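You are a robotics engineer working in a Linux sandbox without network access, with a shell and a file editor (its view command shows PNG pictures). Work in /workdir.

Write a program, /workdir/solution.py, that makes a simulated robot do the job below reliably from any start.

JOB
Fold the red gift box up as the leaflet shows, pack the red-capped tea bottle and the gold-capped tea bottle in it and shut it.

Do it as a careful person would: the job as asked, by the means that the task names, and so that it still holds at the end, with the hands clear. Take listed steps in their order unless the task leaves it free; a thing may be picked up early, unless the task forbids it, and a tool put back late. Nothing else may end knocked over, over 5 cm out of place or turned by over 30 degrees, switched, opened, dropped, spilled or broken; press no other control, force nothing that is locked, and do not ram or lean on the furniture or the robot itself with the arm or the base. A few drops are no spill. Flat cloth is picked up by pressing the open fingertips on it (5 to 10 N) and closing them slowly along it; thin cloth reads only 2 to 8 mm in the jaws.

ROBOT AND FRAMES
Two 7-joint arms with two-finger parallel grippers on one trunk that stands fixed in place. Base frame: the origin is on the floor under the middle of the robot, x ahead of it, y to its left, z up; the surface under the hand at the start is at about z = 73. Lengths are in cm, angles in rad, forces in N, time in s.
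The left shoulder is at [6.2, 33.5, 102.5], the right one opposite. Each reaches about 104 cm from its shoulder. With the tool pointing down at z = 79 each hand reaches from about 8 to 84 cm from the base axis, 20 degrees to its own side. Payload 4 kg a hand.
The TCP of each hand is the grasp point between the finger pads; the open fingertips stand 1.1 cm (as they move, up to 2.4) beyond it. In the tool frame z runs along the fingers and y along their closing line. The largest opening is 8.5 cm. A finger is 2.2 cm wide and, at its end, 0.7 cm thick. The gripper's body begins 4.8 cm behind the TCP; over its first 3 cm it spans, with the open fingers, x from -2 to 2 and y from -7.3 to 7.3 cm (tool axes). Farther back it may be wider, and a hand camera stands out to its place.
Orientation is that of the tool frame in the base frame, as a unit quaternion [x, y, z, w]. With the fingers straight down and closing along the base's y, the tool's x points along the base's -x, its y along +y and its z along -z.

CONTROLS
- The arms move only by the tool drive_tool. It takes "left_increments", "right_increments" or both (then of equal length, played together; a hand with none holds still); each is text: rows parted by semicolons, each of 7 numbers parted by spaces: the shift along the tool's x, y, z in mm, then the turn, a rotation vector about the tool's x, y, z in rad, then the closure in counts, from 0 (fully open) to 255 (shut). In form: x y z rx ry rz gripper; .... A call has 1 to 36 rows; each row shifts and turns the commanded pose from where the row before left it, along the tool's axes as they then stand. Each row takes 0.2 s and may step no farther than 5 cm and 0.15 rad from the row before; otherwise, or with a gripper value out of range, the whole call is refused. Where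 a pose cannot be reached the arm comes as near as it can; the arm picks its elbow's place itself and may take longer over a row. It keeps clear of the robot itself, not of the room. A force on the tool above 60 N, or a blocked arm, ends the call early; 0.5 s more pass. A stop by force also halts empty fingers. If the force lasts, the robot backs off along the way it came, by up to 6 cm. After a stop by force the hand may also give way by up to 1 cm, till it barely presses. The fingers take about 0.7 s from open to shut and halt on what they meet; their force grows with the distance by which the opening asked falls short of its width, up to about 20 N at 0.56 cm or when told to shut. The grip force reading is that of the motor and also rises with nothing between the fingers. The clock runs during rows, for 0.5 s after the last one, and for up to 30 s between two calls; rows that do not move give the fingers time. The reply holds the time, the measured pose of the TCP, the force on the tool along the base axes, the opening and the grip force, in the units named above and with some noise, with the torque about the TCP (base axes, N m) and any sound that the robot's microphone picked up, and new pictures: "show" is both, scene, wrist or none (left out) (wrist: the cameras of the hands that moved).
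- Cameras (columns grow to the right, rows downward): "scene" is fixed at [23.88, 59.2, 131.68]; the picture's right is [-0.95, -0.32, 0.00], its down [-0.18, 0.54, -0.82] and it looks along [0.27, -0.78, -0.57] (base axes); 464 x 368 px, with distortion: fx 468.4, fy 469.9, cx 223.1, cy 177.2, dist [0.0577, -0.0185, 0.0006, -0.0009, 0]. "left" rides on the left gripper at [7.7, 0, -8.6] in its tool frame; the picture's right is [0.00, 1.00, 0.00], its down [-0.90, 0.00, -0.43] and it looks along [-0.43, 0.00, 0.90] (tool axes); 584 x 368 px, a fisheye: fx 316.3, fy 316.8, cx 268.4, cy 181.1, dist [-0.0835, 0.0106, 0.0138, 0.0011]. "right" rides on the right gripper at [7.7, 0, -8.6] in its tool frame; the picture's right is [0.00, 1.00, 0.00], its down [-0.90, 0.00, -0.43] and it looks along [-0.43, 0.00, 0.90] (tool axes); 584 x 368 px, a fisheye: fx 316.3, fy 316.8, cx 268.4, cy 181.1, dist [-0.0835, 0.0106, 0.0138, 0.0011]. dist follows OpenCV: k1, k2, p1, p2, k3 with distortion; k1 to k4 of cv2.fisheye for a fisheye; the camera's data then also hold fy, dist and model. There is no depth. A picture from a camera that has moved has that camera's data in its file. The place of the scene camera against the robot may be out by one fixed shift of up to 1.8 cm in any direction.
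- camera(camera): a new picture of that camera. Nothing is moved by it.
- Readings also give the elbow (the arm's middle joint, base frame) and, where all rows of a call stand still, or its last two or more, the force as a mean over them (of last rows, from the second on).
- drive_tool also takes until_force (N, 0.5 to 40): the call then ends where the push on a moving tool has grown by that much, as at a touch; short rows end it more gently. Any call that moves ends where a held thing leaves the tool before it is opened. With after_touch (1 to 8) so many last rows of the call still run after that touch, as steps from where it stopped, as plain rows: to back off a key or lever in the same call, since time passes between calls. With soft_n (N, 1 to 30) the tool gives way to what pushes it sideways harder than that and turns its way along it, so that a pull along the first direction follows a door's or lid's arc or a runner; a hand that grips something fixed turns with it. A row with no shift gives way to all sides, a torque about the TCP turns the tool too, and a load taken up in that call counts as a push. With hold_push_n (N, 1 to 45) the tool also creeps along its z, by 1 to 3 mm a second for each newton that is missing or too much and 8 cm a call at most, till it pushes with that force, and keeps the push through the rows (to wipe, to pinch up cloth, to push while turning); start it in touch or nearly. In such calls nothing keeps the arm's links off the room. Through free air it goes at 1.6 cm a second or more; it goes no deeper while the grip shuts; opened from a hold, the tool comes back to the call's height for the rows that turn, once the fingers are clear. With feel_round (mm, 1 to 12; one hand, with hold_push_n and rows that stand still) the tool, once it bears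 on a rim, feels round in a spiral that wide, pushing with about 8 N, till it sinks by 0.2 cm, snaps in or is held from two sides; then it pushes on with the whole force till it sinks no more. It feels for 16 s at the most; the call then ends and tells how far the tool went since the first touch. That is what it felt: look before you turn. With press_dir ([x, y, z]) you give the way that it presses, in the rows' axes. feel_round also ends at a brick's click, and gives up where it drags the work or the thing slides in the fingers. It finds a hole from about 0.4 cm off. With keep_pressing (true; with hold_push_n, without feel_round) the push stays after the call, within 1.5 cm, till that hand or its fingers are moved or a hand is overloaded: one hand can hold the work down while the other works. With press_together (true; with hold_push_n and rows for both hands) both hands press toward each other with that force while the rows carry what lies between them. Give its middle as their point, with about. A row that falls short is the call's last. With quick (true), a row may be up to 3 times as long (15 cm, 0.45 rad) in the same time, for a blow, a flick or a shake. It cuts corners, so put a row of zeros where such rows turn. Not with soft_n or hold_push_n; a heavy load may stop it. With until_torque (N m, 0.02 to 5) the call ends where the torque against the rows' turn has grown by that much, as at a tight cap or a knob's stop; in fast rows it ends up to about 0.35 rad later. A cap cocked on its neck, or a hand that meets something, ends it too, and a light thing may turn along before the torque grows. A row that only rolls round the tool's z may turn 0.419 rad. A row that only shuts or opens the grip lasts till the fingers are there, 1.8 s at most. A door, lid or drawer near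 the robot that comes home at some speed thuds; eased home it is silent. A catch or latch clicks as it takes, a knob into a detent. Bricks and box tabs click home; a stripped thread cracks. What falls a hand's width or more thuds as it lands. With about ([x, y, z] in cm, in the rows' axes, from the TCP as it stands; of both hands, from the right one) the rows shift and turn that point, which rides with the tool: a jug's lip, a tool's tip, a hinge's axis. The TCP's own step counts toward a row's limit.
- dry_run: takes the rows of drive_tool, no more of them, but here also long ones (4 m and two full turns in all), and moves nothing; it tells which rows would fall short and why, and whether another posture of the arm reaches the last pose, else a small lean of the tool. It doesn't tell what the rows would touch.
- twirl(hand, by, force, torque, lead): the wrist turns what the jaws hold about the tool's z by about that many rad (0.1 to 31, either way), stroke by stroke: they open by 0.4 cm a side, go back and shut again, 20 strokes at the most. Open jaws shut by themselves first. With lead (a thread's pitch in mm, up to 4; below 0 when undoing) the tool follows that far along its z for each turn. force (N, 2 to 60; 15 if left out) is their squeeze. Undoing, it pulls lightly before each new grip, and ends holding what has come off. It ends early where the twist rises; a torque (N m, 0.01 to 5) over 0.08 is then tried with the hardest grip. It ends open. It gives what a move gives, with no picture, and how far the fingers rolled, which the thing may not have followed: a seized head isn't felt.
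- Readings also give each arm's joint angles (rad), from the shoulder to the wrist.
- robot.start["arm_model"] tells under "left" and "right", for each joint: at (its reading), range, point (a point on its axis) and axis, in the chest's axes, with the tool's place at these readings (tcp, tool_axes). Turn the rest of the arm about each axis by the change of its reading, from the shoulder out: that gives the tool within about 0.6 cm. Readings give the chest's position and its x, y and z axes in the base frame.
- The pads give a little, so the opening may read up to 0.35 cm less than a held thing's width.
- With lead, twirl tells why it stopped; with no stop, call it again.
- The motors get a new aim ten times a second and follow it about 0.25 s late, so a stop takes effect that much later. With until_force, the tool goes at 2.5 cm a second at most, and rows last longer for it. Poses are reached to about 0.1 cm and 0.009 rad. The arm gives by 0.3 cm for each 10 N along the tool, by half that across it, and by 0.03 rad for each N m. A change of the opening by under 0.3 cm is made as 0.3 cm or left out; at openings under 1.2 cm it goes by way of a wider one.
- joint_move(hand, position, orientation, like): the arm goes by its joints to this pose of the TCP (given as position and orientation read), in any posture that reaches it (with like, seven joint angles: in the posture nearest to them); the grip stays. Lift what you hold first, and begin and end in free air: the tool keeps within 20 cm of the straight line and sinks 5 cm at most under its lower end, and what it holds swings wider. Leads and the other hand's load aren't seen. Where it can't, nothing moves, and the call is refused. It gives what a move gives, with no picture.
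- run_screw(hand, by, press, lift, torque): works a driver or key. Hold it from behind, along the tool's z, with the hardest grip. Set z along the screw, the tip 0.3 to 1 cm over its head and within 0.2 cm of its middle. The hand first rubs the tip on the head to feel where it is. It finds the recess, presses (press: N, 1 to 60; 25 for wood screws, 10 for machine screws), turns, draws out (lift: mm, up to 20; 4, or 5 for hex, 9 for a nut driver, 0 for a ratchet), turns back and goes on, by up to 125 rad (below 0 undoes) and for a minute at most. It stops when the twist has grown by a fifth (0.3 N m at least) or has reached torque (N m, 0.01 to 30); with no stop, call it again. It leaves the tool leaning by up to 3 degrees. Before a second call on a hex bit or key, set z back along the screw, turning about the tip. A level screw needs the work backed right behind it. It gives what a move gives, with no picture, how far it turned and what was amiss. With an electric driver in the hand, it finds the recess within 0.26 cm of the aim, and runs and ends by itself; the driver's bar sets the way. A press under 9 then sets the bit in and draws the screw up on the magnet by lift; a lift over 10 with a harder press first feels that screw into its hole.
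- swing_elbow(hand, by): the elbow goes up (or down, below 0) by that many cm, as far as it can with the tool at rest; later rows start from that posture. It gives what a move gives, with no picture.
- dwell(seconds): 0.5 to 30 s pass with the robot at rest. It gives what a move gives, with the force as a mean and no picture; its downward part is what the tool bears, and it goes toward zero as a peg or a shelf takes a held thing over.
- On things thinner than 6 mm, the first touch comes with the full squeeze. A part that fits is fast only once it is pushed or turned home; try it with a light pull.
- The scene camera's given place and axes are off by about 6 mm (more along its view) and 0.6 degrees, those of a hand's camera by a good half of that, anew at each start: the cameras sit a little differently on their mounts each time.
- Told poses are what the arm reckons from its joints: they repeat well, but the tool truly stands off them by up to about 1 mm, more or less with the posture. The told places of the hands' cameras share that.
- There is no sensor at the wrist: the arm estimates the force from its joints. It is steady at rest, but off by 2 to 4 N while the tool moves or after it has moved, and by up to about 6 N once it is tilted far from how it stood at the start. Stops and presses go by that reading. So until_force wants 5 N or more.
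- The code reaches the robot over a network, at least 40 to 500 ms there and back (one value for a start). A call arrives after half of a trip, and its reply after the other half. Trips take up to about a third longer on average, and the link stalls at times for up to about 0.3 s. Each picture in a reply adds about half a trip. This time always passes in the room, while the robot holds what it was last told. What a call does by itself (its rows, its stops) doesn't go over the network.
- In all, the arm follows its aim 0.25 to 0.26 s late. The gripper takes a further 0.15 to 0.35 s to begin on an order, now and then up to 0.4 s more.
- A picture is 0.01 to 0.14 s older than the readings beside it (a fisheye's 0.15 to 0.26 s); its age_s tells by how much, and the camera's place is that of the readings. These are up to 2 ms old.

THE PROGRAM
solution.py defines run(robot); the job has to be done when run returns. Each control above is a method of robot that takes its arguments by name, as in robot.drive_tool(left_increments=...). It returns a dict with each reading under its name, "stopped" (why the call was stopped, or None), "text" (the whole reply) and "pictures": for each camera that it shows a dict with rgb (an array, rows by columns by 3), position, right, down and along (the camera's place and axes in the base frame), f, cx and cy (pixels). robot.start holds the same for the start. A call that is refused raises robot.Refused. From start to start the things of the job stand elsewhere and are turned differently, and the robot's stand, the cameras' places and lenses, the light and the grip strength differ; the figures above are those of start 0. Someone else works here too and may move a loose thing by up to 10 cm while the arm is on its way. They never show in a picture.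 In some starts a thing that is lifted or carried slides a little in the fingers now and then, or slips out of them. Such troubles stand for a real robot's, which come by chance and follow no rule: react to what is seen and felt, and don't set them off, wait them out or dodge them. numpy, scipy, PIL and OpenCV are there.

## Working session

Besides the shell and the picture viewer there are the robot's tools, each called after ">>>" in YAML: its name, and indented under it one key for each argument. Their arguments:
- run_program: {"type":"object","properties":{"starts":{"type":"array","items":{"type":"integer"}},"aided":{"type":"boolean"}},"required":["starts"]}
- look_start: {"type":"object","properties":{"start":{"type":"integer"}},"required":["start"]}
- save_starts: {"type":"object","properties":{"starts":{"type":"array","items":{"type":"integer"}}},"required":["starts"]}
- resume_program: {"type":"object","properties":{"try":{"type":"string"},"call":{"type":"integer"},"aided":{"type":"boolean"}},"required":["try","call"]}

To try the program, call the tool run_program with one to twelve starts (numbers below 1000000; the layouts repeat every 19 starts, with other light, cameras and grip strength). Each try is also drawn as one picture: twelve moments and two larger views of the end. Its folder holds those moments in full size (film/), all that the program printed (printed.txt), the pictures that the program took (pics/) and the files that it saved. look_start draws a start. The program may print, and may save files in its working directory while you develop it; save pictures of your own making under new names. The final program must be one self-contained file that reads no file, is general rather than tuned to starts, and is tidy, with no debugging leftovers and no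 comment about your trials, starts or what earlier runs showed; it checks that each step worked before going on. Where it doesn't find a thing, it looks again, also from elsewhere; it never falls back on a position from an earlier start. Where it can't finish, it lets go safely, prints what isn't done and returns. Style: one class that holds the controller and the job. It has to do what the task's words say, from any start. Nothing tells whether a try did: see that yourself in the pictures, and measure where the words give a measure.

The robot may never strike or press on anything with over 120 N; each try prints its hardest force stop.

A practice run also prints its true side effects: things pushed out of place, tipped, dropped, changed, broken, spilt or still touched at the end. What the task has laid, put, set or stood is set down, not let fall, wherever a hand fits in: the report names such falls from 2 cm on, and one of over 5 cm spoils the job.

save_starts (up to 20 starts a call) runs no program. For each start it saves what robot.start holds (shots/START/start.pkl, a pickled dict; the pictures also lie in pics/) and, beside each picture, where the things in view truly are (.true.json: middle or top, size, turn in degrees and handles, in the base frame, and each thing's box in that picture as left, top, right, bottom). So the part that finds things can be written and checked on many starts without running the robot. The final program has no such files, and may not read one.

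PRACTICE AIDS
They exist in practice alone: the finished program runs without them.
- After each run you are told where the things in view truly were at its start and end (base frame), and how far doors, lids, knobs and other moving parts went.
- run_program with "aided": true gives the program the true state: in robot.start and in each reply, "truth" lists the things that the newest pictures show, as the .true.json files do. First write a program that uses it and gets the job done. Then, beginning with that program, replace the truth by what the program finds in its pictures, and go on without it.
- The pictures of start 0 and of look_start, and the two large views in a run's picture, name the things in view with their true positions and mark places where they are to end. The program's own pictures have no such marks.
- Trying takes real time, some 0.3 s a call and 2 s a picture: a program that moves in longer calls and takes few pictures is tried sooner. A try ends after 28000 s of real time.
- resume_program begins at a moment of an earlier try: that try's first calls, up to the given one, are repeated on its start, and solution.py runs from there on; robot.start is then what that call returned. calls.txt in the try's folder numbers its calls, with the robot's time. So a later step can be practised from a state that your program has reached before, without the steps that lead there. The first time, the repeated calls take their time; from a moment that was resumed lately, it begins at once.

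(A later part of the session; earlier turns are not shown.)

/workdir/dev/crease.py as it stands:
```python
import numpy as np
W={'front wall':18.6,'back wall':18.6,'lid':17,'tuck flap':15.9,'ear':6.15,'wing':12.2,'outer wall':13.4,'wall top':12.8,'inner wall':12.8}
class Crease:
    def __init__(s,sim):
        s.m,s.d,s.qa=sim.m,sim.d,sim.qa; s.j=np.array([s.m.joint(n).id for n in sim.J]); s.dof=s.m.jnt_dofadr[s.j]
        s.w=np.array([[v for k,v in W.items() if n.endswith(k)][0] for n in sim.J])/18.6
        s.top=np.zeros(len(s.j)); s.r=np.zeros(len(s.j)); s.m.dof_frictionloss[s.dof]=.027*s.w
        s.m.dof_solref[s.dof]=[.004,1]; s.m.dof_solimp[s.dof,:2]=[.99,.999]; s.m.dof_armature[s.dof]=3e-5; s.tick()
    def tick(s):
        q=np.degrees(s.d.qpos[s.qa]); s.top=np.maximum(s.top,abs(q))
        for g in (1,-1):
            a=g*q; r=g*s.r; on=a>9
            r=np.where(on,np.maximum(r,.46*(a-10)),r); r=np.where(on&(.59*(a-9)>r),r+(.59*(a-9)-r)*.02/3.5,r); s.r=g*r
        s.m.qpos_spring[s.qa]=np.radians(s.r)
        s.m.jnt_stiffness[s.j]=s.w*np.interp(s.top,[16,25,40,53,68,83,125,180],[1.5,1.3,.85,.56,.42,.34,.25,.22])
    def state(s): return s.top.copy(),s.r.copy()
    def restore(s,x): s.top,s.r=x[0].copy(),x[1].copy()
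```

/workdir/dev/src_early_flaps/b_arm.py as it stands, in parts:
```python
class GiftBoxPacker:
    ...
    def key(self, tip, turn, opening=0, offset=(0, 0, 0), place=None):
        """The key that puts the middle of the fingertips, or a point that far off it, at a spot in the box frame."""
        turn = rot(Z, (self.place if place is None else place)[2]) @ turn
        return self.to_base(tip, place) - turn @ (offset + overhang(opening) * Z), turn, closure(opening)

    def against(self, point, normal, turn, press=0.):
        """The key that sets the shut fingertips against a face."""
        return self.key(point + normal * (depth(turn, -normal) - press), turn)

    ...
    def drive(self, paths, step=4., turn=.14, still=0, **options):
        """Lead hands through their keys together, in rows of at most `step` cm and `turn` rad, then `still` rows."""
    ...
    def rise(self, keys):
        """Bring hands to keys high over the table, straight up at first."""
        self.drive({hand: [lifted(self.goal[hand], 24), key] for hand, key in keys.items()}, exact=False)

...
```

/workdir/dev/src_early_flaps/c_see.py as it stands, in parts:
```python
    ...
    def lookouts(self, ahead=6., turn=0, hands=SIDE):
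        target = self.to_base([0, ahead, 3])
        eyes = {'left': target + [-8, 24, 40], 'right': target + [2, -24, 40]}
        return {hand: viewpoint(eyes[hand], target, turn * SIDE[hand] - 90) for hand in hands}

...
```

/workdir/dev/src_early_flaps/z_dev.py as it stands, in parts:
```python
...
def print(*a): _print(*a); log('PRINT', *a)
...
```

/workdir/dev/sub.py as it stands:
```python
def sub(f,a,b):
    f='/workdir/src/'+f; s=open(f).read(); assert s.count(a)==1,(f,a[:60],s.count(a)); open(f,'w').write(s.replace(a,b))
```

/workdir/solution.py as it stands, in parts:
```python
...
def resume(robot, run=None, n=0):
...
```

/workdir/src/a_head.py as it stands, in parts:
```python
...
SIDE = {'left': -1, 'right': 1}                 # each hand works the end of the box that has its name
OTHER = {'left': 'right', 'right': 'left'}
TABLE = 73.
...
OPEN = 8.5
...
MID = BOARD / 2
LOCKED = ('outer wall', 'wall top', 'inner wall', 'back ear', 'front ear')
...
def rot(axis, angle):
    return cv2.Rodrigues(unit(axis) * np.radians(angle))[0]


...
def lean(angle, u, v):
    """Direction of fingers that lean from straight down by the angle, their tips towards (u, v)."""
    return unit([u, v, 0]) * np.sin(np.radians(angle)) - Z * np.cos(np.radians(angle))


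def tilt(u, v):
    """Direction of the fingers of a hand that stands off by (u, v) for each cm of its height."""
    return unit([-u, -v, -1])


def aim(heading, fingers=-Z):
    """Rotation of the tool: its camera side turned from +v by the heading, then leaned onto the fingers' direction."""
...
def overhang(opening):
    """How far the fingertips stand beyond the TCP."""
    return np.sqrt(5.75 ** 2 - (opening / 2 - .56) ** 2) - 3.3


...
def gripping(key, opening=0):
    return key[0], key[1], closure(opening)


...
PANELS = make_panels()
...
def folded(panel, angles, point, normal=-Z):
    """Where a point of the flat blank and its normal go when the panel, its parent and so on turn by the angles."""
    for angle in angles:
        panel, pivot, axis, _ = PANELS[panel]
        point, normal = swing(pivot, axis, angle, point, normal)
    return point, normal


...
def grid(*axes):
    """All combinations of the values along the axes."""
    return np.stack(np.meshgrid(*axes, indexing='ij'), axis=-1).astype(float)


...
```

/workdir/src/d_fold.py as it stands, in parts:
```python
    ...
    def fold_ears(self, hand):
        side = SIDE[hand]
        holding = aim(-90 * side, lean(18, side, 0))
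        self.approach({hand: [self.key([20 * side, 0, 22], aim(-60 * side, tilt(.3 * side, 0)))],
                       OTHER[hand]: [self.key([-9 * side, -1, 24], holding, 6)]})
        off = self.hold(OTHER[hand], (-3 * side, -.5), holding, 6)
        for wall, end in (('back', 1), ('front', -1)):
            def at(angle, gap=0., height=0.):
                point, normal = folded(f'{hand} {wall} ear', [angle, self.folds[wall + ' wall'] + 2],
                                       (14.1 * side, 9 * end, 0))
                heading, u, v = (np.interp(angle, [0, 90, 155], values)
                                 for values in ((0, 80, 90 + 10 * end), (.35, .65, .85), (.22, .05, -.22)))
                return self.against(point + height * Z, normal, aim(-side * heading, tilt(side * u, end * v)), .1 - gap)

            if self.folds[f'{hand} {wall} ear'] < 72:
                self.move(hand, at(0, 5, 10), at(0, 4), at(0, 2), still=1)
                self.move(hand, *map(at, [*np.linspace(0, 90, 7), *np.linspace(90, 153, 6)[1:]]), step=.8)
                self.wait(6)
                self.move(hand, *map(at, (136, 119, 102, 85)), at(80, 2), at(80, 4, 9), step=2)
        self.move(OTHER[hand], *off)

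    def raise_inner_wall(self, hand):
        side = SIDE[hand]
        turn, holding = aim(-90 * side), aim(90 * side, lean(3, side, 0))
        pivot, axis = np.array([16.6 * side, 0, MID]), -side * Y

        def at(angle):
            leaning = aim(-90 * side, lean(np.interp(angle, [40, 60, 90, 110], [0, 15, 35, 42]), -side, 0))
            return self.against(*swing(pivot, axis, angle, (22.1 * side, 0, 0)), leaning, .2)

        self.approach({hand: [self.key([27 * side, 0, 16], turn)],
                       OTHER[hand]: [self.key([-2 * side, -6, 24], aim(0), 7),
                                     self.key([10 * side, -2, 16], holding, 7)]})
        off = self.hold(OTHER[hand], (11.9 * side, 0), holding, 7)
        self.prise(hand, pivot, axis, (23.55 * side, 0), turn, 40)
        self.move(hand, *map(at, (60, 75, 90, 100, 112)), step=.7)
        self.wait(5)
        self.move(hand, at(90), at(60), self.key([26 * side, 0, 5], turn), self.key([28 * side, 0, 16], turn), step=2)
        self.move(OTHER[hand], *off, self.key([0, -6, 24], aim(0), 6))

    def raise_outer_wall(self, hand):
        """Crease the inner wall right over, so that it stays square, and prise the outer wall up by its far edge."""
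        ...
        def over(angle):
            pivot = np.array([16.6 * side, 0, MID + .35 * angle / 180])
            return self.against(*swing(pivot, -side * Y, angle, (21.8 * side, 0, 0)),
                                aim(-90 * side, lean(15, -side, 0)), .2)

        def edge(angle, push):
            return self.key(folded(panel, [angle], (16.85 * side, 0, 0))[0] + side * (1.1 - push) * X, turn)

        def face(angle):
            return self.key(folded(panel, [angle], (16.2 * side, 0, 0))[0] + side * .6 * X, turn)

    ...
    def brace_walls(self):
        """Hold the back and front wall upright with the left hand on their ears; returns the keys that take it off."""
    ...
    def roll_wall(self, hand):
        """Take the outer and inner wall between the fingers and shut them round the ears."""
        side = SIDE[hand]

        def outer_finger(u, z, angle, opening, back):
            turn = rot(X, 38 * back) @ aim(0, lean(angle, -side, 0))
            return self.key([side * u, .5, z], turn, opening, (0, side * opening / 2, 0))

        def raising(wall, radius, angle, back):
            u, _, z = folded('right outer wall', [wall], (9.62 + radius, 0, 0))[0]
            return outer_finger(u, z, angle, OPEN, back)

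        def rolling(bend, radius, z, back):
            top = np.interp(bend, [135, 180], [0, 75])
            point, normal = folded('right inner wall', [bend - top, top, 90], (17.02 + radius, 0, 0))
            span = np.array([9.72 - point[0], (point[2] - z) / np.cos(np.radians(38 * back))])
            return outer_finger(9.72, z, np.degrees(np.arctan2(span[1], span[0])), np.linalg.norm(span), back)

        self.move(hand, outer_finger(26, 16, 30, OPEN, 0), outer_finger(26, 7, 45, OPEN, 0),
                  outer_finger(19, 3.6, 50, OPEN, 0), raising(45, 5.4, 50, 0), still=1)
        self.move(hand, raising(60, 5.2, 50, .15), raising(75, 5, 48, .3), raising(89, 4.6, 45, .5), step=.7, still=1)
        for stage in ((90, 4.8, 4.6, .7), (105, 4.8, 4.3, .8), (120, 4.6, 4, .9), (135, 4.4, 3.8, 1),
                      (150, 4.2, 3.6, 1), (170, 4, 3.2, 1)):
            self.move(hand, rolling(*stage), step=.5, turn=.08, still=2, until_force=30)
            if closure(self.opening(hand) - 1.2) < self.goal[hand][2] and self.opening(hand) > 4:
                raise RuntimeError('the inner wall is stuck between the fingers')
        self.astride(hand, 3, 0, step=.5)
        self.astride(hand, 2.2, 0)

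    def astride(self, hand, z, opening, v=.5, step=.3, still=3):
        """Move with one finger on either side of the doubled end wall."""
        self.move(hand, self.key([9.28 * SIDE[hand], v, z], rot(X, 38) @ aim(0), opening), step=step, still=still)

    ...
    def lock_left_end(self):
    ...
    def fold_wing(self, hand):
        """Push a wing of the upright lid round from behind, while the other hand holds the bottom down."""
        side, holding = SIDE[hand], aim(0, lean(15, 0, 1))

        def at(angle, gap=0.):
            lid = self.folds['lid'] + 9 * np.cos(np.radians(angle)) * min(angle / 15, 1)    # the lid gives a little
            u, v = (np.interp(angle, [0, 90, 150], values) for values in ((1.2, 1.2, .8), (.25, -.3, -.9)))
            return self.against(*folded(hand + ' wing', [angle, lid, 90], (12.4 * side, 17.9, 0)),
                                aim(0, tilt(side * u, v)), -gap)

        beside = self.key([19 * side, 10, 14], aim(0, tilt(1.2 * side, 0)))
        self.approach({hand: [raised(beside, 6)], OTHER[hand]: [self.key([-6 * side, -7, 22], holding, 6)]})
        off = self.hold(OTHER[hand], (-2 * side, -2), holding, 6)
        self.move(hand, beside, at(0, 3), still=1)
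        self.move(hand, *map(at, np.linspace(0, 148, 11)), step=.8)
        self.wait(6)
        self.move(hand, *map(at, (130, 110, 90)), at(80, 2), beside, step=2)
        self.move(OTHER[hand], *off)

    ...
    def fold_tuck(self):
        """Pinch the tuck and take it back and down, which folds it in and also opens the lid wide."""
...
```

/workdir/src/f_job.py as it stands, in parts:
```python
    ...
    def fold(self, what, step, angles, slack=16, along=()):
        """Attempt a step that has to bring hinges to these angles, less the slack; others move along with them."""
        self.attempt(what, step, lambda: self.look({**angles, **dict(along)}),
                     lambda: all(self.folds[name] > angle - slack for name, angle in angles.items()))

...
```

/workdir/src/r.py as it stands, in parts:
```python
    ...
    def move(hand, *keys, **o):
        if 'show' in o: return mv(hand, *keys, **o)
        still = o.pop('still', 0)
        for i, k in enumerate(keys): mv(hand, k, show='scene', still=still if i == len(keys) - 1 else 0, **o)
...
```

```bash
cd /workdir && tail -n +7 runs/085_start893/log.txt | grep -v "straighten\|rise:\|take:" | cut -c1-130 | head -110
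```

```text
[93 248s] approach:599 L(-12.1 12.0 21.9) F(-1 3 -3) R(5.0 -8.9 15.9) F(-1 2 1) o4.00 | 
    V hover shift 0.00 gain 1.000
[94 251s] crease_back_wall:735 R(5.0 -7.1 2.7) F(2 0 -0) o4.00 | 
[95 252s] pinch:659 R(5.0 -7.0 2.5) F(2 -0 0) o0.30 | fwall=82
[96 255s] hold:638 L(-4.1 10.0 2.5) F(-2 3 -1) | 
[97 257s] hold:639 L(-4.1 10.0 0.8) F(-8 -2 34) | 
[98 263s] crease_back_wall:738 R(5.1 9.8 15.1) F(3 -4 -2) o0.33 J6=2.05 | @36.9,6.0,-89 t95 Lout=2 bwall=95 fwall=43
[99 269s] crease_back_wall:739 | 
[100 271s] crease_back_wall:740 R(5.2 -1.0 12.7) F(5 2 0) o0.30 | @32.0,6.0,-90 t50 bwall=50 fwall=61
[101 274s] crease_back_wall:741 L(-24.0 9.9 18.0) F(-1 4 -3) | 
[102 277s] crease_back_wall:742 R(5.0 -7.1 2.6) F(-0 2 1) o0.30 | @29.5,6.2,-90 bwall=42 fwall=82
[103 279s] crease_back_wall:744 R(5.0 -7.1 2.6) F(-2 1 1) o4.00 | fwall=78
[104 280s] crease_back_wall:745 R(5.1 -8.9 16.0) F(-2 1 -1) o4.00 | 
    V box 29.4,6.1,269.9 err -0.07 -0.12 -0.1 agree 0.76 bwall=42(42)
[109 299s] approach:599 L(-2.0 29.5 18.8) F(1 0 0) R(18.0 -1.0 18.0) F(-1 4 2) J4=2.34 | 
    V hover shift 0.00 gain 1.000
[110 301s] hold:638 R(14.0 -0.0 12.9) F(-1 4 4) J4=2.36 | 
[111 302s] hold:638 R(14.0 -0.0 2.5) F(-1 3 4) J4=2.37 | 
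[112 304s] hold:639 R(14.0 -0.1 0.7) F(3 1 22) J4=2.37 | 
[113 306s] hold:639 R(14.0 -0.1 0.7) F(6 1 43) J4=2.37 | 
[114 308s] fold_back_wall:762 L(-2.1 29.5 10.9) F(0 1 3) | 
[115 310s] fold_back_wall:762 L(-2.0 26.4 14.8) F(0 1 3) | bwall=44
[116 311s] fold_back_wall:762 L(-2.0 22.7 18.1) F(0 3 1) | bwall=55
[117 314s] fold_back_wall:762 L(-2.0 18.4 20.6) F(-2 2 0) | bwall=65 lid=2
[118 315s] fold_back_wall:762 L(-2.0 13.7 22.2) F(-1 2 2) | bwall=75
[119 317s] fold_back_wall:762 L(-2.0 8.7 22.9) F(-0 1 0) | bwall=85 lid=5
[120 318s] fold_back_wall:762 L(-2.0 5.9 20.1) F(-1 3 1) | bwall=92
[121 320s] fold_back_wall:762 L(-2.0 3.0 15.7) F(-1 2 1) | bwall=104 lid=7
[122 322s] fold_back_wall:762 L(-2.0 0.7 12.8) F(-2 2 1) | bwall=116
[123 323s] fold_back_wall:762 L(-2.0 0.4 9.2) F(-0 2 -0) | bwall=127
[124 324s] fold_back_wall:762 L(-2.0 0.9 7.1) F(1 1 2) | bwall=134 lid=5
[125 331s] fold_back_wall:763 | 
[126 332s] fold_back_wall:764 L(-2.0 0.5 9.3) F(-0 1 1) | bwall=128
[127 333s] fold_back_wall:764 L(-2.1 0.7 12.9) F(-0 0 1) | bwall=118
[128 335s] fold_back_wall:764 L(-2.1 3.0 15.8) F(0 1 0) | bwall=106 lid=3
[129 336s] fold_back_wall:764 L(-2.0 6.0 20.2) F(1 2 0) | bwall=94
[130 337s] fold_back_wall:764 L(-2.0 8.7 23.0) F(0 1 0) | bwall=87
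[131 339s] fold_back_wall:764 L(-2.1 14.4 22.0) F(2 1 1) | bwall=74 lid=1
[132 341s] fold_back_wall:764 L(-2.0 19.9 19.9) F(-1 1 0) | 
[133 342s] fold_back_wall:764 L(-2.0 20.6 26.5) F(-0 2 1) | Lout=0
[134 346s] fold_back_wall:765 L(-21.9 18.0 28.0) F(-1 0 1) R(22.0 -1.0 18.0) F(-1 2 2) | 
    V box 29.5,6.1,270.0 err -0.02 -0.08 -0.0 agree 0.80 bwall=76(74)
[139 355s] approach:599 R(5.0 -8.9 16.0) F(1 3 0) o4.00 | 
    V hover shift 0.00 gain 1.000
[140 357s] slide_box:718 R(5.0 -7.2 3.1) F(-2 0 1) o4.00 | 
[141 359s] pinch:659 R(5.0 -7.1 2.9) F(-1 0 1) o0.30 | fwall=82
[142 365s] slide_box:720 R(11.2 13.0 3.0) F(-1 0 1) o0.30 | @49.6,0.0,-90 t1 bwall=72
[143 366s] slide_box:722 R(5.0 -7.0 3.0) F(-1 -0 -0) o4.00 | @49.6,0.0,-90 fwall=78
[144 368s] slide_box:723 R(5.1 -8.9 15.9) F(-1 3 1) o4.00 | 
    V box 49.6,-0.1,269.7 err 0.02 -0.08 -0.3 agree 0.84
[149 381s] approach:599 L(-8.9 -1.0 24.1) F(-0 2 -1) o6.03 R(20.0 -0.0 22.0) F(1 2 1) | 
    V hover shift 0.00 gain 1.000
[150 383s] hold:638 L(-3.0 -0.5 12.6) F(-1 3 -2) o6.03 | 
[151 384s] hold:638 L(-3.0 -0.5 2.1) F(-1 2 1) o6.03 | 
[152 386s] hold:639 L(-3.0 -0.4 0.6) F(-3 -0 18) o6.25 | 
[153 388s] hold:639 L(-3.0 -0.4 0.6) F(-5 -2 30) o6.40 | 
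[154 391s] fold_ears:782 R(14.9 13.6 11.0) F(9 3 7) | Rwing=-2 bwall=63
[155 392s] fold_ears:782 R(14.8 13.9 5.6) F(-1 4 2) | @48.6,1.1,-93 Rwing=-13 bwall=76 lid=-37
   ! stopped in row 3 (left hand): the force on the tool passed its limit at 60 N (the readings are from after the stop); the comm
PRINT While trying to fold ears: stopped in row 3 (left hand): the force on the tool passed its limit at 60 N (the readings are fr
[156 398s] withdraw:363 L(-4.3 -0.3 20.9) F(-1 1 0) o8.03 R(15.7 14.3 25.4) F(0 1 2) | @48.3,1.4,-93 Rwing=-11 bwall=69 lid=-30
    V box 48.3,1.3,266.6 err 0.04 -0.06 -0.4 agree 0.56 lid=0(-30) Rbear=2(0) Rfear=-2(-1) Rwing=0(-11)
[161 408s] approach:599 L(-9.0 -1.0 24.0) F(-1 2 1) o6.03 R(20.0 -0.0 22.0) F(-0 2 2) | 
    V hover shift 0.37 gain 1.004
[162 410s] hold:638 L(-3.0 -0.5 12.6) F(-1 2 1) o6.03 | 
[163 412s] hold:638 L(-3.0 -0.5 2.1) F(-0 2 2) o6.03 | 
[164 414s] hold:639 L(-3.0 -0.5 0.6) F(-3 -1 16) o6.25 | 
[165 415s] hold:639 L(-3.0 -0.4 0.5) F(-4 -3 31) o6.40 | 
[166 418s] fold_ears:782 R(14.0 13.2 10.4) F(1 0 3) | 
[167 419s] fold_ears:782 R(14.1 12.2 0.6) F(1 0 3) | Rwing=-20 bwall=54 lid=-28
[168 420s] fold_ears:782 R(14.1 10.5 1.3) F(-1 2 1) | Rwing=-11
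[169 422s] fold_ears:783 R(14.1 8.6 2.0) F(-1 3 0) | Rbear=7 bwall=68
[170 423s] fold_ears:783 R(14.3 7.4 2.4) F(-0 5 0) | Rbear=13 bwall=74
[171 424s] fold_ears:783 R(14.1 6.2 2.8) F(1 3 2) | Rbear=28
[172 426s] fold_ears:783 R(13.6 5.1 3.1) F(-1 5 1) | Rbear=42
[173 427s] fold_ears:783 R(12.7 4.0 3.5) F(1 3 0) | Rbear=58
[174 428s] fold_ears:783 R(11.6 3.3 3.7) F(1 3 1) | Rbear=74 bwall=72
[175 430s] fold_ears:783 R(10.3 2.9 3.9) F(-0 4 1) | Rbear=89 bwall=70
[176 432s] fold_ears:783 R(9.3 2.8 3.9) F(2 2 3) | Rbear=101 bwall=68
[177 433s] fold_ears:783 R(8.1 3.0 3.9) F(0 4 2) | Rbear=113 bwall=67
[178 434s] fold_ears:783 R(7.1 3.3 3.7) F(2 3 3) | Rbear=125
[179 435s] fold_ears:783 R(6.1 3.8 3.5) F(1 3 2) | Rbear=136 bwall=64
[180 437s] fold_ears:783 R(5.4 4.7 3.3) F(1 1 2) | Rbear=146 bwall=59
[181 443s] fold_ears:784 | 
[182 444s] fold_ears:785 R(6.4 3.7 3.6) F(-2 6 1) | Rbear=131
[183 445s] fold_ears:785 R(7.8 3.1 3.9) F(-2 4 1) | Rbear=115
[184 446s] fold_ears:785 R(9.3 2.8 3.9) F(-2 4 2) | Rbear=100
[185 448s] fold_ears:785 R(10.7 3.1 3.8) F(-2 3 0) | Rbear=86
[186 449s] fold_ears:785 R(13.1 3.5 3.7) F(-1 4 3) | 
[187 451s] fold_ears:785 R(15.1 3.8 12.5) F(-1 2 2) | 
[188 454s] fold_ears:782 R(14.0 -13.1 11.4) F(-1 2 0) J4=2.43 | 
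[189 455s] fold_ears:782 R(14.0 -12.1 1.6) F(-1 2 3) J4=2.51 | 
[190 457s] fold_ears:782 R(14.1 -10.1 1.9) F(-1 1 0) J4=2.46 | 
[191 458s] fold_ears:783 R(14.0 -8.1 2.2) F(0 0 -0) J4=2.40 | Rfear=4
[192 459s] fold_ears:783 R(14.2 -7.1 2.4) F(0 -1 1) J4=2.35 | Rfear=16 fwall=81
[193 460s] fold_ears:783 R(14.1 -5.8 2.6) F(0 2 1) | Rfear=27 fwall=86
[194 462s] fold_ears:783 R(13.5 -4.5 2.8) F(0 1 2) | Rfear=41 fwall=87
[195 464s] fold_ears:783 R(12.8 -3.5 2.9) F(0 1 1) | Rfear=55
[196 465s] fold_ears:783 R(11.7 -2.8 3.0) F(1 1 2) | Rfear=72
[197 466s] fold_ears:783 R(10.4 -2.2 3.1) F(1 3 2) | Rfear=90 fwall=86
[198 468s] fold_ears:783 R(9.3 -2.2 3.1) F(-0 2 4) | Rfear=102 fwall=84
[199 469s] fold_ears:783 R(8.2 -2.3 3.2) F(2 3 2) | Rfear=114 fwall=82
[200 470s] fold_ears:783 R(7.2 -2.7 3.1) F(1 4 2) | Rfear=126 fwall=79
[201 471s] fold_ears:783 R(6.3 -3.2 3.0) F(1 4 2) | Rfear=136 fwall=76
[202 473s] fold_ears:783 R(5.4 -4.0 2.8) F(0 3 3) | Rfear=147 fwall=73
[203 480s] fold_ears:784 | 
[204 480s] fold_ears:785 R(6.6 -3.1 3.0) F(-2 3 2) | Rfear=132
[205 481s] fold_ears:785 R(7.9 -2.4 3.1) F(-2 3 3) | Rfear=116
[206 483s] fold_ears:785 R(9.3 -2.2 3.1) F(-3 3 1) | Rfear=100
[207 484s] fold_ears:785 R(10.8 -2.4 3.1) F(-2 3 3) | Rfear=87
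```

```bash
cd /workdir && sed -n 30,62p dev/sim.py | cut -c1-260
```

```text
        for sd,q in(('a','1 0 0 0'),('b','0 0 0 1')):
            n=h+sd; J='axis="1 0 0" damping=".05" armature=".002"'
            x+='<body quat="%s" gravcomp="1"><joint name="%s" pos="0 .0132 -.0775" %s/><inertial pos="0 .03 -.05" mass=".03" diaginertia="1e-5 1e-5 1e-5"/>'%(q,n,J)
            x+=s.mesh(disc(1.32,-7.75,.6,1.9)+disc(5.02,-3.35,.55,1.7),A+' name="%s_link"'%n)
            x+='<body gravcomp="1"><joint name="%sf" pos="0 .0502 -.0335" %s/><inertial pos="0 .05 -.02" mass=".03" diaginertia="1e-5 1e-5 1e-5"/>'%(n,J)
            x+=s.box([-1.1,4.26,-2.65],[1.1,4.98,1.1],A+' name="%s_pad" rgba=".45 .45 .45 1"'%n)
            back=[(a*.7,b,c) for a in(-1,1) for b in(4.9,5.55) for c in(.55,-3)]
            kn=disc(5.02,-3.35,.55,1.3)+disc(6.82,-4,.5,1.3)
            if s.par['hull']: x+=s.mesh(back+kn,A+' name="%s_back"'%n)
            else: x+=s.mesh(back,A+' name="%s_back"'%n)+s.mesh(kn,A+' name="%s_kn"'%n)
            x+='</body></body>'
            x+='<body quat="%s" gravcomp="1"><joint name="%sd" pos="0 .0306 -.0835" %s/><inertial pos="0 .05 -.07" mass=".03" diaginertia="1e-5 1e-5 1e-5"/>'%(q,n,J)
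            x+=s.mesh(disc(6.21,-8.76,.55,1.6)+disc(6.82,-4,.5,1.6),A+' name="%s_coup"'%n)+s.mesh(disc(3.06,-8.35,.7,.6)+disc(6.21,-8.5,.7,.6),A+' name="%s_drv"'%n)+'</body>'
        return x+'</body><body name="%s_m" mocap="true"><site name="%s_aim"/></body>'%(h,h)
    def blank(s):
        def slab(P,name):
            P=np.array(P,float)
            if P.shape==(2,2): return s.box([*P[0],-T/2],[*P[1],T/2],'class="card" name="%s"'%name)
            return s.mesh([(a,b,c) for a,b in P for c in(-T/2,T/2)],'class="card" name="%s"'%name)
        s.joints=[]
        def flap(name,piv,ax,P,inner=''):
            s.joints.append(name)
            return '<body name="%s"><joint name="%s" pos="%s 0" axis="%s" class="crease"/>%s%s</body>'%(name,name,s_(np.array(piv)/100),s_(ax),slab(P,name),inner)
        x='<body name="box"><freejoint name="box"/>'+slab([[-9.6,-6.7],[9.6,6.7]],'base')
        fe='';be='';wi=''
        for g,n in((-1,'left'),(1,'right')):
            m=lambda P:[(g*a,b) for a,b in P]; ax=[0,-g,0]
            ear=[(9.3,7.05),(15.2,7.1),(15.5,7.4),(15.5,11.6),(13.3,13.0),(9.3,13.2)]
            be+=flap(n+' back ear',[g*9.3,10],ax,m(ear)); fe+=flap(n+' front ear',[g*9.3,-10],ax,m([(a,-b) for a,b in ear]))
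            wi+=flap(n+' lid wing',[g*8.5,20],ax,m([(8.5,13.7),(10,14.1),(12.4,16.4),(14.1,19.2),(14.1,23.8),(8.5,25.9)]))
            inn=flap(n+' inner wall',[g*17.02,0],ax,m([(17.02,-6.4),(23.5,-6.1),(23.5,6.1),(17.02,6.4)]))
            x+=flap(n+' outer wall',[g*9.62,0],ax,m([(9.62,-6.75),(16.33,6.75)]),flap(n+' wall top',[g*16.33,0],ax,m([(16.33,-6.4),(17.02,6.4)]),inn))
        x+=flap('front wall',[0,-6.7],[-1,0,0],[[-9.3,-13.3],[9.3,-6.7]],fe)
```

```bash
cd /workdir && cat > dev/clear.py <<'EOF'
"""Clearance between my model of the hand and the panels (box frame)."""
import glob
exec(''.join(open(f).read() for f in sorted(glob.glob('/workdir/src/[a-f]_*.py'))))
from scipy.spatial import ConvexHull
from matplotlib.path import Path
def disc(y,z,r,x): return [(a*x,y+r*np.cos(t),z+r*np.sin(t)) for a in(-1,1) for t in np.arange(8)*np.pi/4+np.pi/8]
def ring(r,z): return [(r*np.cos(t),r*np.sin(t),z) for t in np.arange(10)*np.pi/5]
def box(lo,hi): return grid(*zip(lo,hi)).reshape(-1,3)
_c={}
def parts(o):
    o=round(o,1)
    if o in _c: return _c[o]
    dy,dz=o/2-4.26,overhang(o)-1.1
    P={'palm':ring(3.75,-10.2)+ring(3.75,-14)+[(a*1.6,b*2.3,-4.9) for a in(-1,1) for b in(-1,1)]+[(a*1.6,b*4.2,-8.2) for a in(-1,1) for b in(-1,1)],
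       'wrist':ring(3.9,-14)+ring(4.2,-33),'plug':box([-5.6,-1.7,-12.4],[-3,1.7,-8.4]),
       'cam':[(a,b*1.3,c) for a,c in((6.3,-9.1),(8.6,-8.0),(9.9,-10.8),(7.7,-11.9),(3.7,-12.8),(3.7,-11.6)) for b in(-1,1)],
       'vis':[(a,b*4.5,c) for a,c in((3,-15),(8.5,-16),(8.5,-19),(3,-22)) for b in(-1,1)]}
    for s in(1,-1):
        m=lambda V:np.array(V,float)*[1,s,1]; sh=np.array([0,dy,dz])
        P['pad%d'%s]=m(box([-1.1,4.26,-2.65],[1.1,4.98,1.1])+sh)
        P['back%d'%s]=m(np.array([(a*.7,b,c) for a in(-1,1) for b in(4.9,5.55) for c in(.55,-3)]+disc(5.02,-3.35,.55,1.3)+disc(6.82,-4,.5,1.3))+sh)
        P['link%d'%s]=m(disc(1.32,-7.75,.6,1.9)+disc(5.02+dy,-3.35+dz,.55,1.7))
        k=(6.21-.6*(1-o/8.5),-8.76+2.2*(1-o/8.5))
        P['coup%d'%s]=m(disc(*k,.55,1.6)+disc(6.82+dy,-4+dz,.5,1.6))
    _c[o]={n:ConvexHull(np.array(V,float)).equations for n,V in P.items()},{n:np.array(V,float) for n,V in P.items()}; return _c[o]
FILL={}
for n,(p,pv,ax,ol) in PANELS.items():
    g=grid(np.arange(-24,24,.5),np.arange(-14,33,.5),[MID]).reshape(-1,3); FILL[n]=np.vstack([ol,g[Path(ol[:,:2]).contains_points(g[:,:2])]])
def cloud(folds):
    fr={None:(np.eye(3),np.zeros(3))}; out={}
    for n,(p,pv,ax,ol) in PANELS.items():
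        t,s=fr[p]; f=rot(ax,folds.get(n,0)); t,s=fr[n]=t@f,s+t@(pv-f@pv); out[n]=FILL[n]@t.T+s
    return out
class J(GiftBoxPacker):
    def __init__(s,folds={}): s.place=np.zeros(3); s.folds={**dict.fromkeys(PANELS,0.),**folds}
def clear(key,folds,skip=(),limit=1.5,other=None):
    pos,turn,c=key; o=OPEN*(1-c/255); E,V=parts(o); res=[]
    C=cloud(folds)
    if other is not None:
        V2=parts(OPEN*(1-other[2]/255))[1]
        for n,v in V2.items():
            v=np.vstack([v]+[(1-w)*v[:,None]+w*v[None] for w in ()]); m=(v[:,None]+v[None]).reshape(-1,3)/2
            C['H'+n]=m@other[1].T+other[0]-TABLE*Z
    for pn,pts in C.items():
        q=(pts-(pos-TABLE*Z))@turn; best=(99,'')
        for n,e in E.items():
            if pn in skip and n[:3] in('pad','bac'): continue
            best=min(best,((q@e[:,:3].T+e[:,3]).max(axis=1).min()-MID,n))
        if best[0]<limit: res.append('%s/%s %.1f'%(best[1],pn,best[0]))
    low=min(((v@turn[2]).min()+pos[2]-TABLE,n) for n,v in V.items())
    if low[0]<1: res.append('%s/table %.1f'%(low[1],low[0]))
    return res
EOF
cat > /tmp/c.py <<'EOF'
exec(open('/workdir/dev/clear.py').read())
side,hand=1,'right'
for H,U,V in (((0,80,100),(.35,.65,.85),(.22,.05,-.22)), ((60,80,100),(.9,.85,.85),(.3,0,-.22)), ((90,90,100),(.8,.8,.85),(.25,0,-.22)), ((0,60,100),(1.1,.9,.85),(.2,-.05,-.22))):
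  print(H,U,V)
  for bw in (72,):
    s=J({'back wall':bw,'front wall':78}); wall,end='back',1
    def at(angle,gap=0.,height=0.,out=0):
        point,normal=folded(f'{hand} {wall} ear',[angle,bw+2],(14.1*side,9*end,0))
        heading,u,v=(np.interp(angle,[0,90,155],x) for x in (H,U,V))
        return s.against(point+height*Z+out*side*X,normal,aim(-side*heading,tilt(side*u,end*v)),.1-gap)
    for a,g,b in ((0,2.5,72),(0,0,72),(15,0,80),(30,0,82),(45,0,82),(60,0,80),(90,0,74),(115,0,68),(135,0,64),(150,0,60)):
        print('  ',a,g,clear(at(a,g),{**s.folds,'back wall':b,'right back ear':a},skip=['right back ear']))
EOF
python3 /tmp/c.py
```

```text
Traceback (most recent call last):
  File "/tmp/c.py", line 1, in <module>
    exec(open('/workdir/dev/clear.py').read())
    ~~~~^^^^^^^^^^^^^^^^^^^^^^^^^^^^^^^^^^^^^^
  File "<string>", line 5, in <module>
ModuleNotFoundError: No module named 'matplotlib'
```

```bash
cd /workdir && sed -i '/matplotlib/d; s/g\[Path(ol\[:,:2\]).contains_points(g\[:,:2\])\]/g[[cv2.pointPolygonTest(ol[:,:2].astype(np.float32),(float(a),float(b)),False)>0 for a,b,_ in g]]/' dev/clear.py && python3 /tmp/c.py
```

```text
(0, 80, 100) (0.35, 0.65, 0.85) (0.22, 0.05, -0.22)
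   0 2.5 ['coup-1/right back ear 1.3', 'palm/right wing 0.3', 'pad1/table 0.9']
   0 0 ['link-1/right back ear 0.5', 'coup-1/right wing -0.6']
   15 0 ['link-1/right back ear 0.7', 'coup-1/right wing -0.6']
   30 0 ['pad1/right outer wall 1.3', 'link-1/right back ear 1.0', 'coup-1/right wing -0.6']
   45 0 ['pad1/right outer wall 1.5', 'link-1/right back ear 1.3', 'coup-1/right wing -0.6']
   60 0 ['link-1/right back ear 1.5', 'coup-1/right wing -0.6']
   90 0 ['coup-1/right wing 0.8']
   115 0 []
   135 0 []
   150 0 []
(60, 80, 100) (0.9, 0.85, 0.85) (0.3, 0, -0.22)
   0 2.5 ['pad1/table 0.4']
   0 0 ['pad1/right outer wall 1.4', 'link1/right back ear 0.9']
   15 0 ['pad1/right outer wall 0.8', 'pad1/right wall top 1.2', 'link1/right back ear 1.3']
   30 0 ['pad1/right outer wall 1.0']
   45 0 ['pad1/right outer wall 1.3']
   60 0 ['coup-1/right wing 1.5']
   90 0 ['coup-1/right wing 1.4']
   115 0 []
   135 0 []
   150 0 []
(90, 90, 100) (0.8, 0.8, 0.85) (0.25, 0, -0.22)
   0 2.5 ['pad-1/table 0.5']
   0 0 ['pad1/right outer wall 1.0', 'link1/right back ear 0.9']
   15 0 ['pad-1/right outer wall 1.0', 'link1/right back ear 1.3']
   30 0 ['pad-1/right outer wall 1.3']
   45 0 ['pad-1/right outer wall 1.4', 'plug/right wing 1.2']
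   60 0 []
   90 0 ['coup-1/right wing 1.0']
   115 0 []
   135 0 []
   150 0 []
(0, 60, 100) (1.1, 0.9, 0.85) (0.2, -0.05, -0.22)
   0 2.5 ['link-1/right back ear 1.4', 'pad1/table 0.6']
   0 0 ['pad1/right outer wall 1.1', 'link-1/right back ear 1.0']
   15 0 ['pad1/right outer wall 1.3', 'link-1/right back ear 1.2']
   30 0 ['pad1/right outer wall 1.3']
   45 0 ['pad1/right outer wall 1.2']
   60 0 ['pad1/right outer wall 1.3', 'coup-1/right wing 1.4']
   90 0 []
   115 0 []
   135 0 []
   150 0 []
```

```bash
cd /workdir && cat > /tmp/ed.py <<'EOF'
import sys; sys.path.insert(0,'dev')
from sub import sub
sub('d_fold.py','''        for wall, end in (('back', 1), ('front', -1)):
''','''        for wall, end, wide in (('back', 1, .75), ('front', -1, 0)):    # at the back, the hand keeps wide of the wing
''')
sub('d_fold.py','''                return self.against(point + height * Z, normal, aim(-side * heading, tilt(side * u, end * v)), .1 - gap)
''','''                turn = aim(-side * heading, tilt(side * (u + wide * (1 - angle / 155)), end * v))
                return self.against(point + height * (Z + wide * side * X), normal, turn, .1 - gap)
''')
sub('d_fold.py',"self.move(hand, at(0, 5, 10), at(0, 4), at(0, 2), still=1)","self.move(hand, at(0, 5 - 2 * wide, 10), at(0, 4 - 2 * wide), at(0, 2), still=1)")
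EOF
python3 /tmp/ed.py
cat >> dev/clear.py <<'EOF'
import traceback
class Rec(J):
    """plays steps against fixed folds and tells the least clearances of each call"""
    def __init__(s,folds,ignore=(),limit=1.5):
        super().__init__(folds); s.ignore=ignore; s.limit=limit; s.clicks=0; s.readings={'stopped':None}
        B=rot(Z,90); s.place=np.array([0,0,-90.]); L=s.lookouts(); s.goal=dict(L)
    def box(s,k): B=rot(Z,90); return B@k[0],B@k[1],k[2]
    def play(s,rows,**o):
        where=[f for f in traceback.extract_stack()[:-1] if f.name not in('play','drive','move','<lambda>','astride')][-1]; worst={}
        for i in range(max(map(len,rows.values()))):
            for h,k in rows.items(): s.goal[h]=k[i]
            for h in rows:
                for r in clear(s.box(s.goal[h]),s.folds,limit=s.limit,other=s.box(s.goal[OTHER[h]])):
                    n,d=r.rsplit(' ',1); p=h[0].upper()+':'+n.split('/')[1]
                    if any(w in p for w in s.ignore): continue
                    worst[p]=min(worst.get(p,(99,)),(float(d),n.split('/')[0],i))
        if worst: print('  %s:%d'%(where.name,where.lineno),'; '.join('%s %s %.1f@%d'%(p,w[1],w[0],w[2]) for p,w in worst.items()))
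    def approach(s,p): s.drive(p)
    def wait(s,t): pass
    def pinch(s,h,p): s.move(h,gripping(s.goal[h]))
    def opening(s,h): return OPEN*(1-s.goal[h][2]/255)
    def force(s,h): return np.zeros(3)
    def look(s,expected=(),hands=SIDE): s.rise(s.lookouts(hands=hands))
    def watch(s,h): pass
EOF
cat > /tmp/c.py <<'EOF'
exec(open('/workdir/dev/clear.py').read())
F={'back wall':72,'front wall':78}
def t(name,f,folds,ignore):
    print(name); s=Rec({**F,**folds},ignore+['table','bottom']); f(s); s.look()
t('ears',lambda s:s.fold_ears('right'),{},['ear','outer','inner','top'])
F.update({f'{h} {w} ear':86 for h in SIDE for w in('back','front')})
t('inner',lambda s:s.raise_inner_wall('right'),{},['right outer','right inner','right wall top'])
t('outer',lambda s:s.raise_outer_wall('right'),{},['right outer','right inner','right wall top'])
def lock(s):
    off=s.brace_walls(); s.look(hands=['right']); s.roll_wall('right'); s.move('left',off[0]); s.clicks=0; s.astride('right',2,1.8); s.astride('right',-.5,.8); s.astride('right',2.8,4); s.astride('right',9,4,v=-4); s.move('right', s.key([20, -4, 18], aim(0), 4)); s.move('left',off[1])
t('lock',lock,{},['right outer','right inner','right wall top','ear','front wall','back wall'])
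F.update({'back wall':90,'front wall':90,**{'right '+n:90 for n in LOCKED}})
t('inner',lambda s:s.raise_inner_wall('left'),{},['left outer','left inner','left wall top'])
t('outer',lambda s:s.raise_outer_wall('left'),{},['left outer','left inner','left wall top'])
EOF
python3 /tmp/c.py
```

```text
ears
  hold:638 L:front wall coup1 1.2@6
  hold:639 L:front wall coup1 0.6@6
  fold_ears:784 R:right wing coup-1 0.6@24
  fold_ears:786 R:right wing coup-1 1.1@0
  fold_ears:784 R:front wall coup1 1.4@24
  fold_ears:787 L:front wall coup1 1.3@0
inner
  hold:638 L:right back ear link1 0.1@4; L:right front ear link-1 0.1@4; L:front wall coup-1 1.4@4
  hold:639 L:front wall coup-1 0.7@6; L:right back ear palm -0.4@6; L:right front ear palm -0.5@6; L:back wall coup1 0.9@6
  prise:651 R:Hplug plug 1.0@7
  prise:652 R:Hplug plug 1.0@0
  prise:654 R:Hplug plug 0.7@6
  prise:656 R:Hplug plug 0.7@0
  prise:656 R:Hplug plug 0.7@0
  prise:656 R:Hplug plug 0.6@2
  prise:656 R:Hplug plug 0.4@2
  prise:656 R:Hplug plug 0.6@0
  prise:656 R:Hplug plug 1.3@0
  prise:656 R:Hwrist plug 1.1@2; R:Hpalm plug 1.2@2
  raise_inner_wall:803 R:Hplug back-1 -0.6@9; R:Hpalm pad-1 1.0@9; R:Hlink1 back-1 1.3@9; R:Hlink-1 back1 1.3@9
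  raise_inner_wall:805 R:Hplug back-1 0.2@0; R:Hlink1 pad-1 1.4@0; R:Hlink-1 pad1 1.4@0
  raise_inner_wall:806 L:front wall coup-1 1.4@0; L:right back ear link1 0.1@0; L:right front ear link-1 0.2@0
outer
  hold:639 L:left back ear plug 0.9@6; L:left front ear palm 1.1@6
  raise_outer_wall:828 R:right back ear pad-1 0.7@18; R:right front ear pad1 0.5@18
  raise_outer_wall:830 R:right back ear pad-1 1.2@0; R:right front ear pad-1 1.2@0
  raise_outer_wall:833 R:right back ear pad-1 1.2@7; R:right front ear pad1 1.2@7
  raise_outer_wall:837 L:left back ear palm 1.2@0; L:left front ear palm 1.2@0
lock
  brace_walls:855 L:left wing coup-1 0.5@8; L:lid back-1 1.3@8
  brace_walls:856 L:lid back-1 1.1@2; L:left wing coup-1 0.3@2
  roll_wall:884 R:right wing cam -0.0@6
  roll_wall:887 R:right wing cam 1.2@0
  lock:10 L:left wing coup-1 0.5@0; L:lid back-1 1.5@1
  lock:10 L:left wing coup-1 0.8@0
inner
  hold:638 R:lid coup-1 1.0@0; R:tuck coup-1 0.9@0; R:left wing coup-1 -0.1@2; R:left back ear link-1 0.3@4; R:left front ear link1 0.3@4; R:front wall coup1 0.6@4; R:back wall coup-1 0.6@4
  hold:639 R:front wall coup1 0.4@5; R:back wall coup-1 0.4@5; R:lid coup-1 1.1@0; R:left back ear palm -0.2@6; R:left front ear palm -0.2@6; R:left wing coup-1 -0.1@0
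  prise:651 L:Hplug plug 1.0@7
  prise:652 L:Hplug plug 1.0@0
  prise:654 L:Hplug plug 0.7@6
  prise:656 L:Hplug plug 0.7@0
  prise:656 L:Hplug plug 0.7@0
  prise:656 L:Hplug plug 0.6@2
  prise:656 L:Hplug plug 0.4@2
  prise:656 L:Hplug plug 0.6@0
  prise:656 L:Hplug plug 1.3@0
  prise:656 L:Hwrist plug 1.1@2; L:Hpalm plug 1.2@2
  raise_inner_wall:803 L:Hplug back1 -0.6@9; L:Hpalm pad-1 1.0@9; L:Hlink1 back-1 1.3@9; L:Hlink-1 back1 1.3@9
  raise_inner_wall:805 L:Hplug back1 0.2@0; L:Hlink1 pad-1 1.4@0; L:Hlink-1 pad1 1.4@0
  raise_inner_wall:806 R:front wall coup1 0.6@0; R:back wall coup-1 0.6@0; R:lid coup-1 1.1@0; R:left back ear link-1 0.3@0; R:left front ear link1 0.3@0; R:left wing coup-1 -0.1@0
outer
  hold:638 R:lid coup1 0.1@4; R:tuck coup1 0.1@3; R:right wing coup1 0.2@4; R:front wall coup-1 0.9@6; R:back wall coup1 0.9@6
  hold:639 R:front wall coup-1 0.3@5; R:back wall coup1 0.3@5; R:lid coup1 0.1@0; R:right wing coup1 0.2@0; R:right wall top palm -0.0@6; R:right inner wall palm -0.0@6; R:right outer wall palm 0.5@6; R:right back ear palm 0.9@6; R:right front ear palm 0.9@6
  raise_outer_wall:828 L:left wing coup1 0.4@13; L:left back ear pad-1 0.5@18; L:left front ear pad-1 0.5@18
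  raise_outer_wall:830 L:left back ear pad-1 1.2@0; L:left front ear pad-1 1.2@0; L:left wing coup1 0.4@0
  raise_outer_wall:832 L:left wing coup1 0.4@9
  raise_outer_wall:833 L:left wing coup1 0.4@0; L:left back ear pad-1 1.2@7; L:left front ear pad-1 1.2@7
  raise_outer_wall:835 L:left wing coup1 0.4@0
  raise_outer_wall:837 R:front wall coup-1 0.3@0; R:back wall coup1 0.3@0; R:lid coup1 0.1@0; R:right outer wall palm 0.7@0; R:right wall top palm 0.2@0; R:right inner wall palm 0.2@0; R:right back ear palm 1.1@0; R:right front ear palm 1.1@0; R:right wing coup1 0.2@2; R:tuck coup1 0.1@13
  rise:339 R:tuck coup1 0.4@0
```

```bash
cd /workdir && cat > /tmp/ed.py <<'EOF'
import sys; sys.path.insert(0,'dev')
from sub import sub
sub('d_fold.py','(11.9 * side, 0), holding, 7)','(11.9 * side, -.7), holding, 7)')
sub('d_fold.py','(21.8 * side, 0, 0)','(21.8 * side, -.7, 0)')
sub('d_fold.py','(16.85 * side, 0, 0)','(16.85 * side, -.7, 0)')
sub('d_fold.py','(16.2 * side, 0, 0)','(16.2 * side, -.7, 0)')
sub('d_fold.py','raising(60, 5.2, 50, .15), raising(75, 5, 48, .3), raising(89, 4.6, 45, .5)','raising(60, 5.2, 50, .3), raising(75, 5, 48, .6), raising(89, 4.6, 45, .7)')
sub('d_fold.py','((90, 4.8, 4.6, .7), (105, 4.8, 4.3, .8)','((90, 4.8, 4.6, .8), (105, 4.8, 4.3, .8)')
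EOF
python3 /tmp/ed.py; cat > /tmp/c.py <<'EOF'
exec(open('/workdir/dev/clear.py').read())
F={'back wall':90,'front wall':90,**{'right '+n:90 for n in LOCKED}}
def t(name,f,folds,ignore):
    print(name); s=Rec({**F,**folds},ignore+['table','bottom']); f(s); s.look()
t('lock',lambda s:s.lock_left_end(),{},['outer','inner','wall top','ear','front wall','back wall'])
F.update({'left '+n:90 for n in LOCKED})
t('wing',lambda s:s.fold_wing('left'),{},['L:left wing'])
F['left wing']=87
t('wing',lambda s:s.fold_wing('right'),{},['R:right wing'])
F['right wing']=87
t('tuck',lambda s:s.fold_tuck(),{},['R:lid','R:tuck','R:left wing','R:right wing'])
s=J(F); side=1
for a in (0,15,45,90,120,148):
    lid=9*np.cos(np.radians(a))*min(a/15,1)
    u,v=(np.interp(a,[0,90,150],x) for x in((1.2,1.2,.8),(.25,-.3,-.9)))
    k=s.against(*folded('right wing',[a,lid,90],(12.4,17.9,0)),aim(0,tilt(u,v)))
    print(a,clear(k,{**F,'right wing':a,'lid':lid},skip=['right wing']))
for lid,tuck in np.linspace([0,0],[-110,144],6):
    tip=folded('tuck',[tuck,lid,90],(0,26.45+2.6,MID))[0]
    print(lid,tuck,clear(s.key(tip,rot(X,lid+tuck)@aim(-90)),{**F,'lid':lid,'tuck':tuck},skip=['tuck']))
EOF
python3 /tmp/c.py
```

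```text
lock
  lock_left_end:930 R:right wing coup-1 0.4@2
  lock_left_end:931 R:right wing coup-1 0.4@0
  roll_wall:884 L:left wing cam 0.8@3
  lock_left_end:934 R:right wing coup-1 0.4@0
wing
  hold:638 R:front wall link-1 1.4@5; R:right outer wall coup1 1.4@5; R:right wall top coup1 0.7@5; R:right inner wall coup1 0.7@5; R:right front ear coup1 1.1@5
  hold:639 R:front wall palm -0.2@6; R:right outer wall coup1 1.0@6; R:right wall top coup1 0.4@4; R:right inner wall coup1 0.4@4; R:right front ear coup1 0.7@6
  fold_wing:952 L:lid pad-1 0.7@24
  fold_wing:954 L:lid pad-1 1.0@0
  fold_wing:955 R:right outer wall coup1 1.4@0; R:right wall top coup1 0.8@0; R:right inner wall coup1 0.8@0; R:right front ear coup1 1.1@0
wing
  hold:638 L:front wall link1 1.4@5; L:left outer wall coup-1 1.4@5; L:left wall top coup-1 0.7@5; L:left inner wall coup-1 0.7@5; L:left front ear coup-1 1.1@5
  hold:639 L:front wall palm -0.2@6; L:left outer wall coup-1 1.0@6; L:left wall top coup-1 0.4@4; L:left inner wall coup-1 0.4@4; L:left front ear coup-1 0.7@6
  fold_wing:952 R:lid pad-1 0.7@24
  fold_wing:954 R:lid pad1 1.0@0
  fold_wing:955 L:left outer wall coup-1 1.4@0; L:left wall top coup-1 0.8@0; L:left inner wall coup-1 0.8@0; L:left front ear coup-1 1.1@0
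tuck
  fold_tuck:970 L:left outer wall pad-1 1.3@2; L:left wall top pad-1 1.3@2
  fold_tuck:971 L:front wall back-1 0.7@4; L:left outer wall pad-1 -0.5@3; L:left wall top pad-1 -0.4@3; L:left inner wall pad1 -0.2@4; L:left front ear pad-1 -0.4@4
0 ['coup-1/right wing 0.4']
15 ['coup-1/right wing 1.0']
45 ['coup-1/right wing 1.3']
90 []
120 []
148 ['pad1/lid 1.1']
0.0 0.0 ['link-1/tuck 0.6']
-22.0 28.8 ['link1/tuck 0.6']
-44.0 57.6 ['link1/tuck 0.6']
-66.0 86.4 ['link-1/tuck 0.6']
-88.0 115.2 ['pad1/lid 1.4', 'link1/tuck 0.6']
-110.0 144.0 ['pad1/lid 0.6', 'link1/tuck 0.6']
```

```bash
cd /workdir && cat > /tmp/ed.py <<'EOF'
import sys; sys.path.insert(0,'dev')
from sub import sub
sub('d_fold.py',"side, holding = SIDE[hand], aim(0, lean(15, 0, 1))","side, holding = SIDE[hand], aim(0, lean(12, 0, 1))")
sub('d_fold.py',"(-2 * side, -2), holding, 6)","(-1.5 * side, -1.3), holding, 6)")
sub('d_fold.py',"((1.2, 1.2, .8), (.25, -.3, -.9))","((1.2, 1.2, .8), (.4, -.3, -.9))")
EOF
python3 /tmp/ed.py; python3 /tmp/c.py | sed -n '6,18p' | cut -c1-220
cat > /tmp/r.py <<'EOF'
@guarded
def run(robot):
    s = self = resume(robot, '085_start893', 148); s.far = 69.5
    for hand in ('right', 'left'):
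        self.fold(f'fold the {hand} ears in', lambda: self.fold_ears(hand), {hand + ' back ear': 88, hand + ' front ear': 88})
    for hand, lock in (('right', self.lock_right_end), ('left', self.lock_left_end)):
        self.fold(f'raise the {hand} inner wall', lambda: self.raise_inner_wall(hand), {hand + ' inner wall': 59})
        self.fold(f'raise the {hand} outer wall', lambda: self.raise_outer_wall(hand), {hand + ' outer wall': 42, hand + ' inner wall': 94})
        square = [f'{hand} {name}' for name in LOCKED] + ['front wall', 'back wall']
        self.fold(f'lock the {hand} end', lock, {hand + ' outer wall': 90}, 10, dict.fromkeys(square, 90))
EOF
dev/mk.sh src/z_dev.py src/r.py /tmp/r.py; grep -n "take:" runs/085_start893/log.txt | cut -c1-40; ls runs | tail -2
```

```text
wing
  hold:638 R:tuck cam 0.7@3; R:lid cam 0.7@5; R:right wall top coup1 1.2@5; R:right inner wall coup1 1.2@5
  hold:639 R:lid cam 0.7@0; R:right wall top coup1 0.8@6; R:right inner wall coup1 0.8@6; R:right front ear coup1 1.2@6; R:front wall palm 0.9@6
  fold_wing:952 L:lid pad-1 0.7@24
  fold_wing:954 L:lid pad-1 1.0@0
  fold_wing:955 R:lid cam 0.7@0; R:right wall top coup1 1.3@0; R:right inner wall coup1 1.3@0; R:tuck cam 0.7@1
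wing
  hold:638 L:tuck cam 0.7@3; L:lid cam 0.7@5; L:left wall top coup-1 1.2@5; L:left inner wall coup-1 1.2@5
  hold:639 L:lid cam 0.7@0; L:left wall top coup-1 0.8@6; L:left inner wall coup-1 0.8@6; L:left front ear coup-1 1.2@6; L:front wall palm 0.9@6
  fold_wing:952 R:lid pad-1 0.7@24
  fold_wing:954 R:lid pad1 1.0@0
  fold_wing:955 L:lid cam 0.7@0; L:left wall top coup-1 1.3@0; L:left inner wall coup-1 1.3@0; L:tuck cam 0.7@1
tuck
1365 solution.py
23:[108 295s] take:574 L(-17.4 -4.5 31.6
55:[138 351s] take:574 L(-17.4 -4.5 31.6
67:[148 377s] take:574 L(-17.4 -4.5 31.6
83:[160 404s] take:574 L(-17.4 -4.6 31.5
142:[216 499s] take:574 L(-16.7 -5.5 31.
084_start893
085_start893
```

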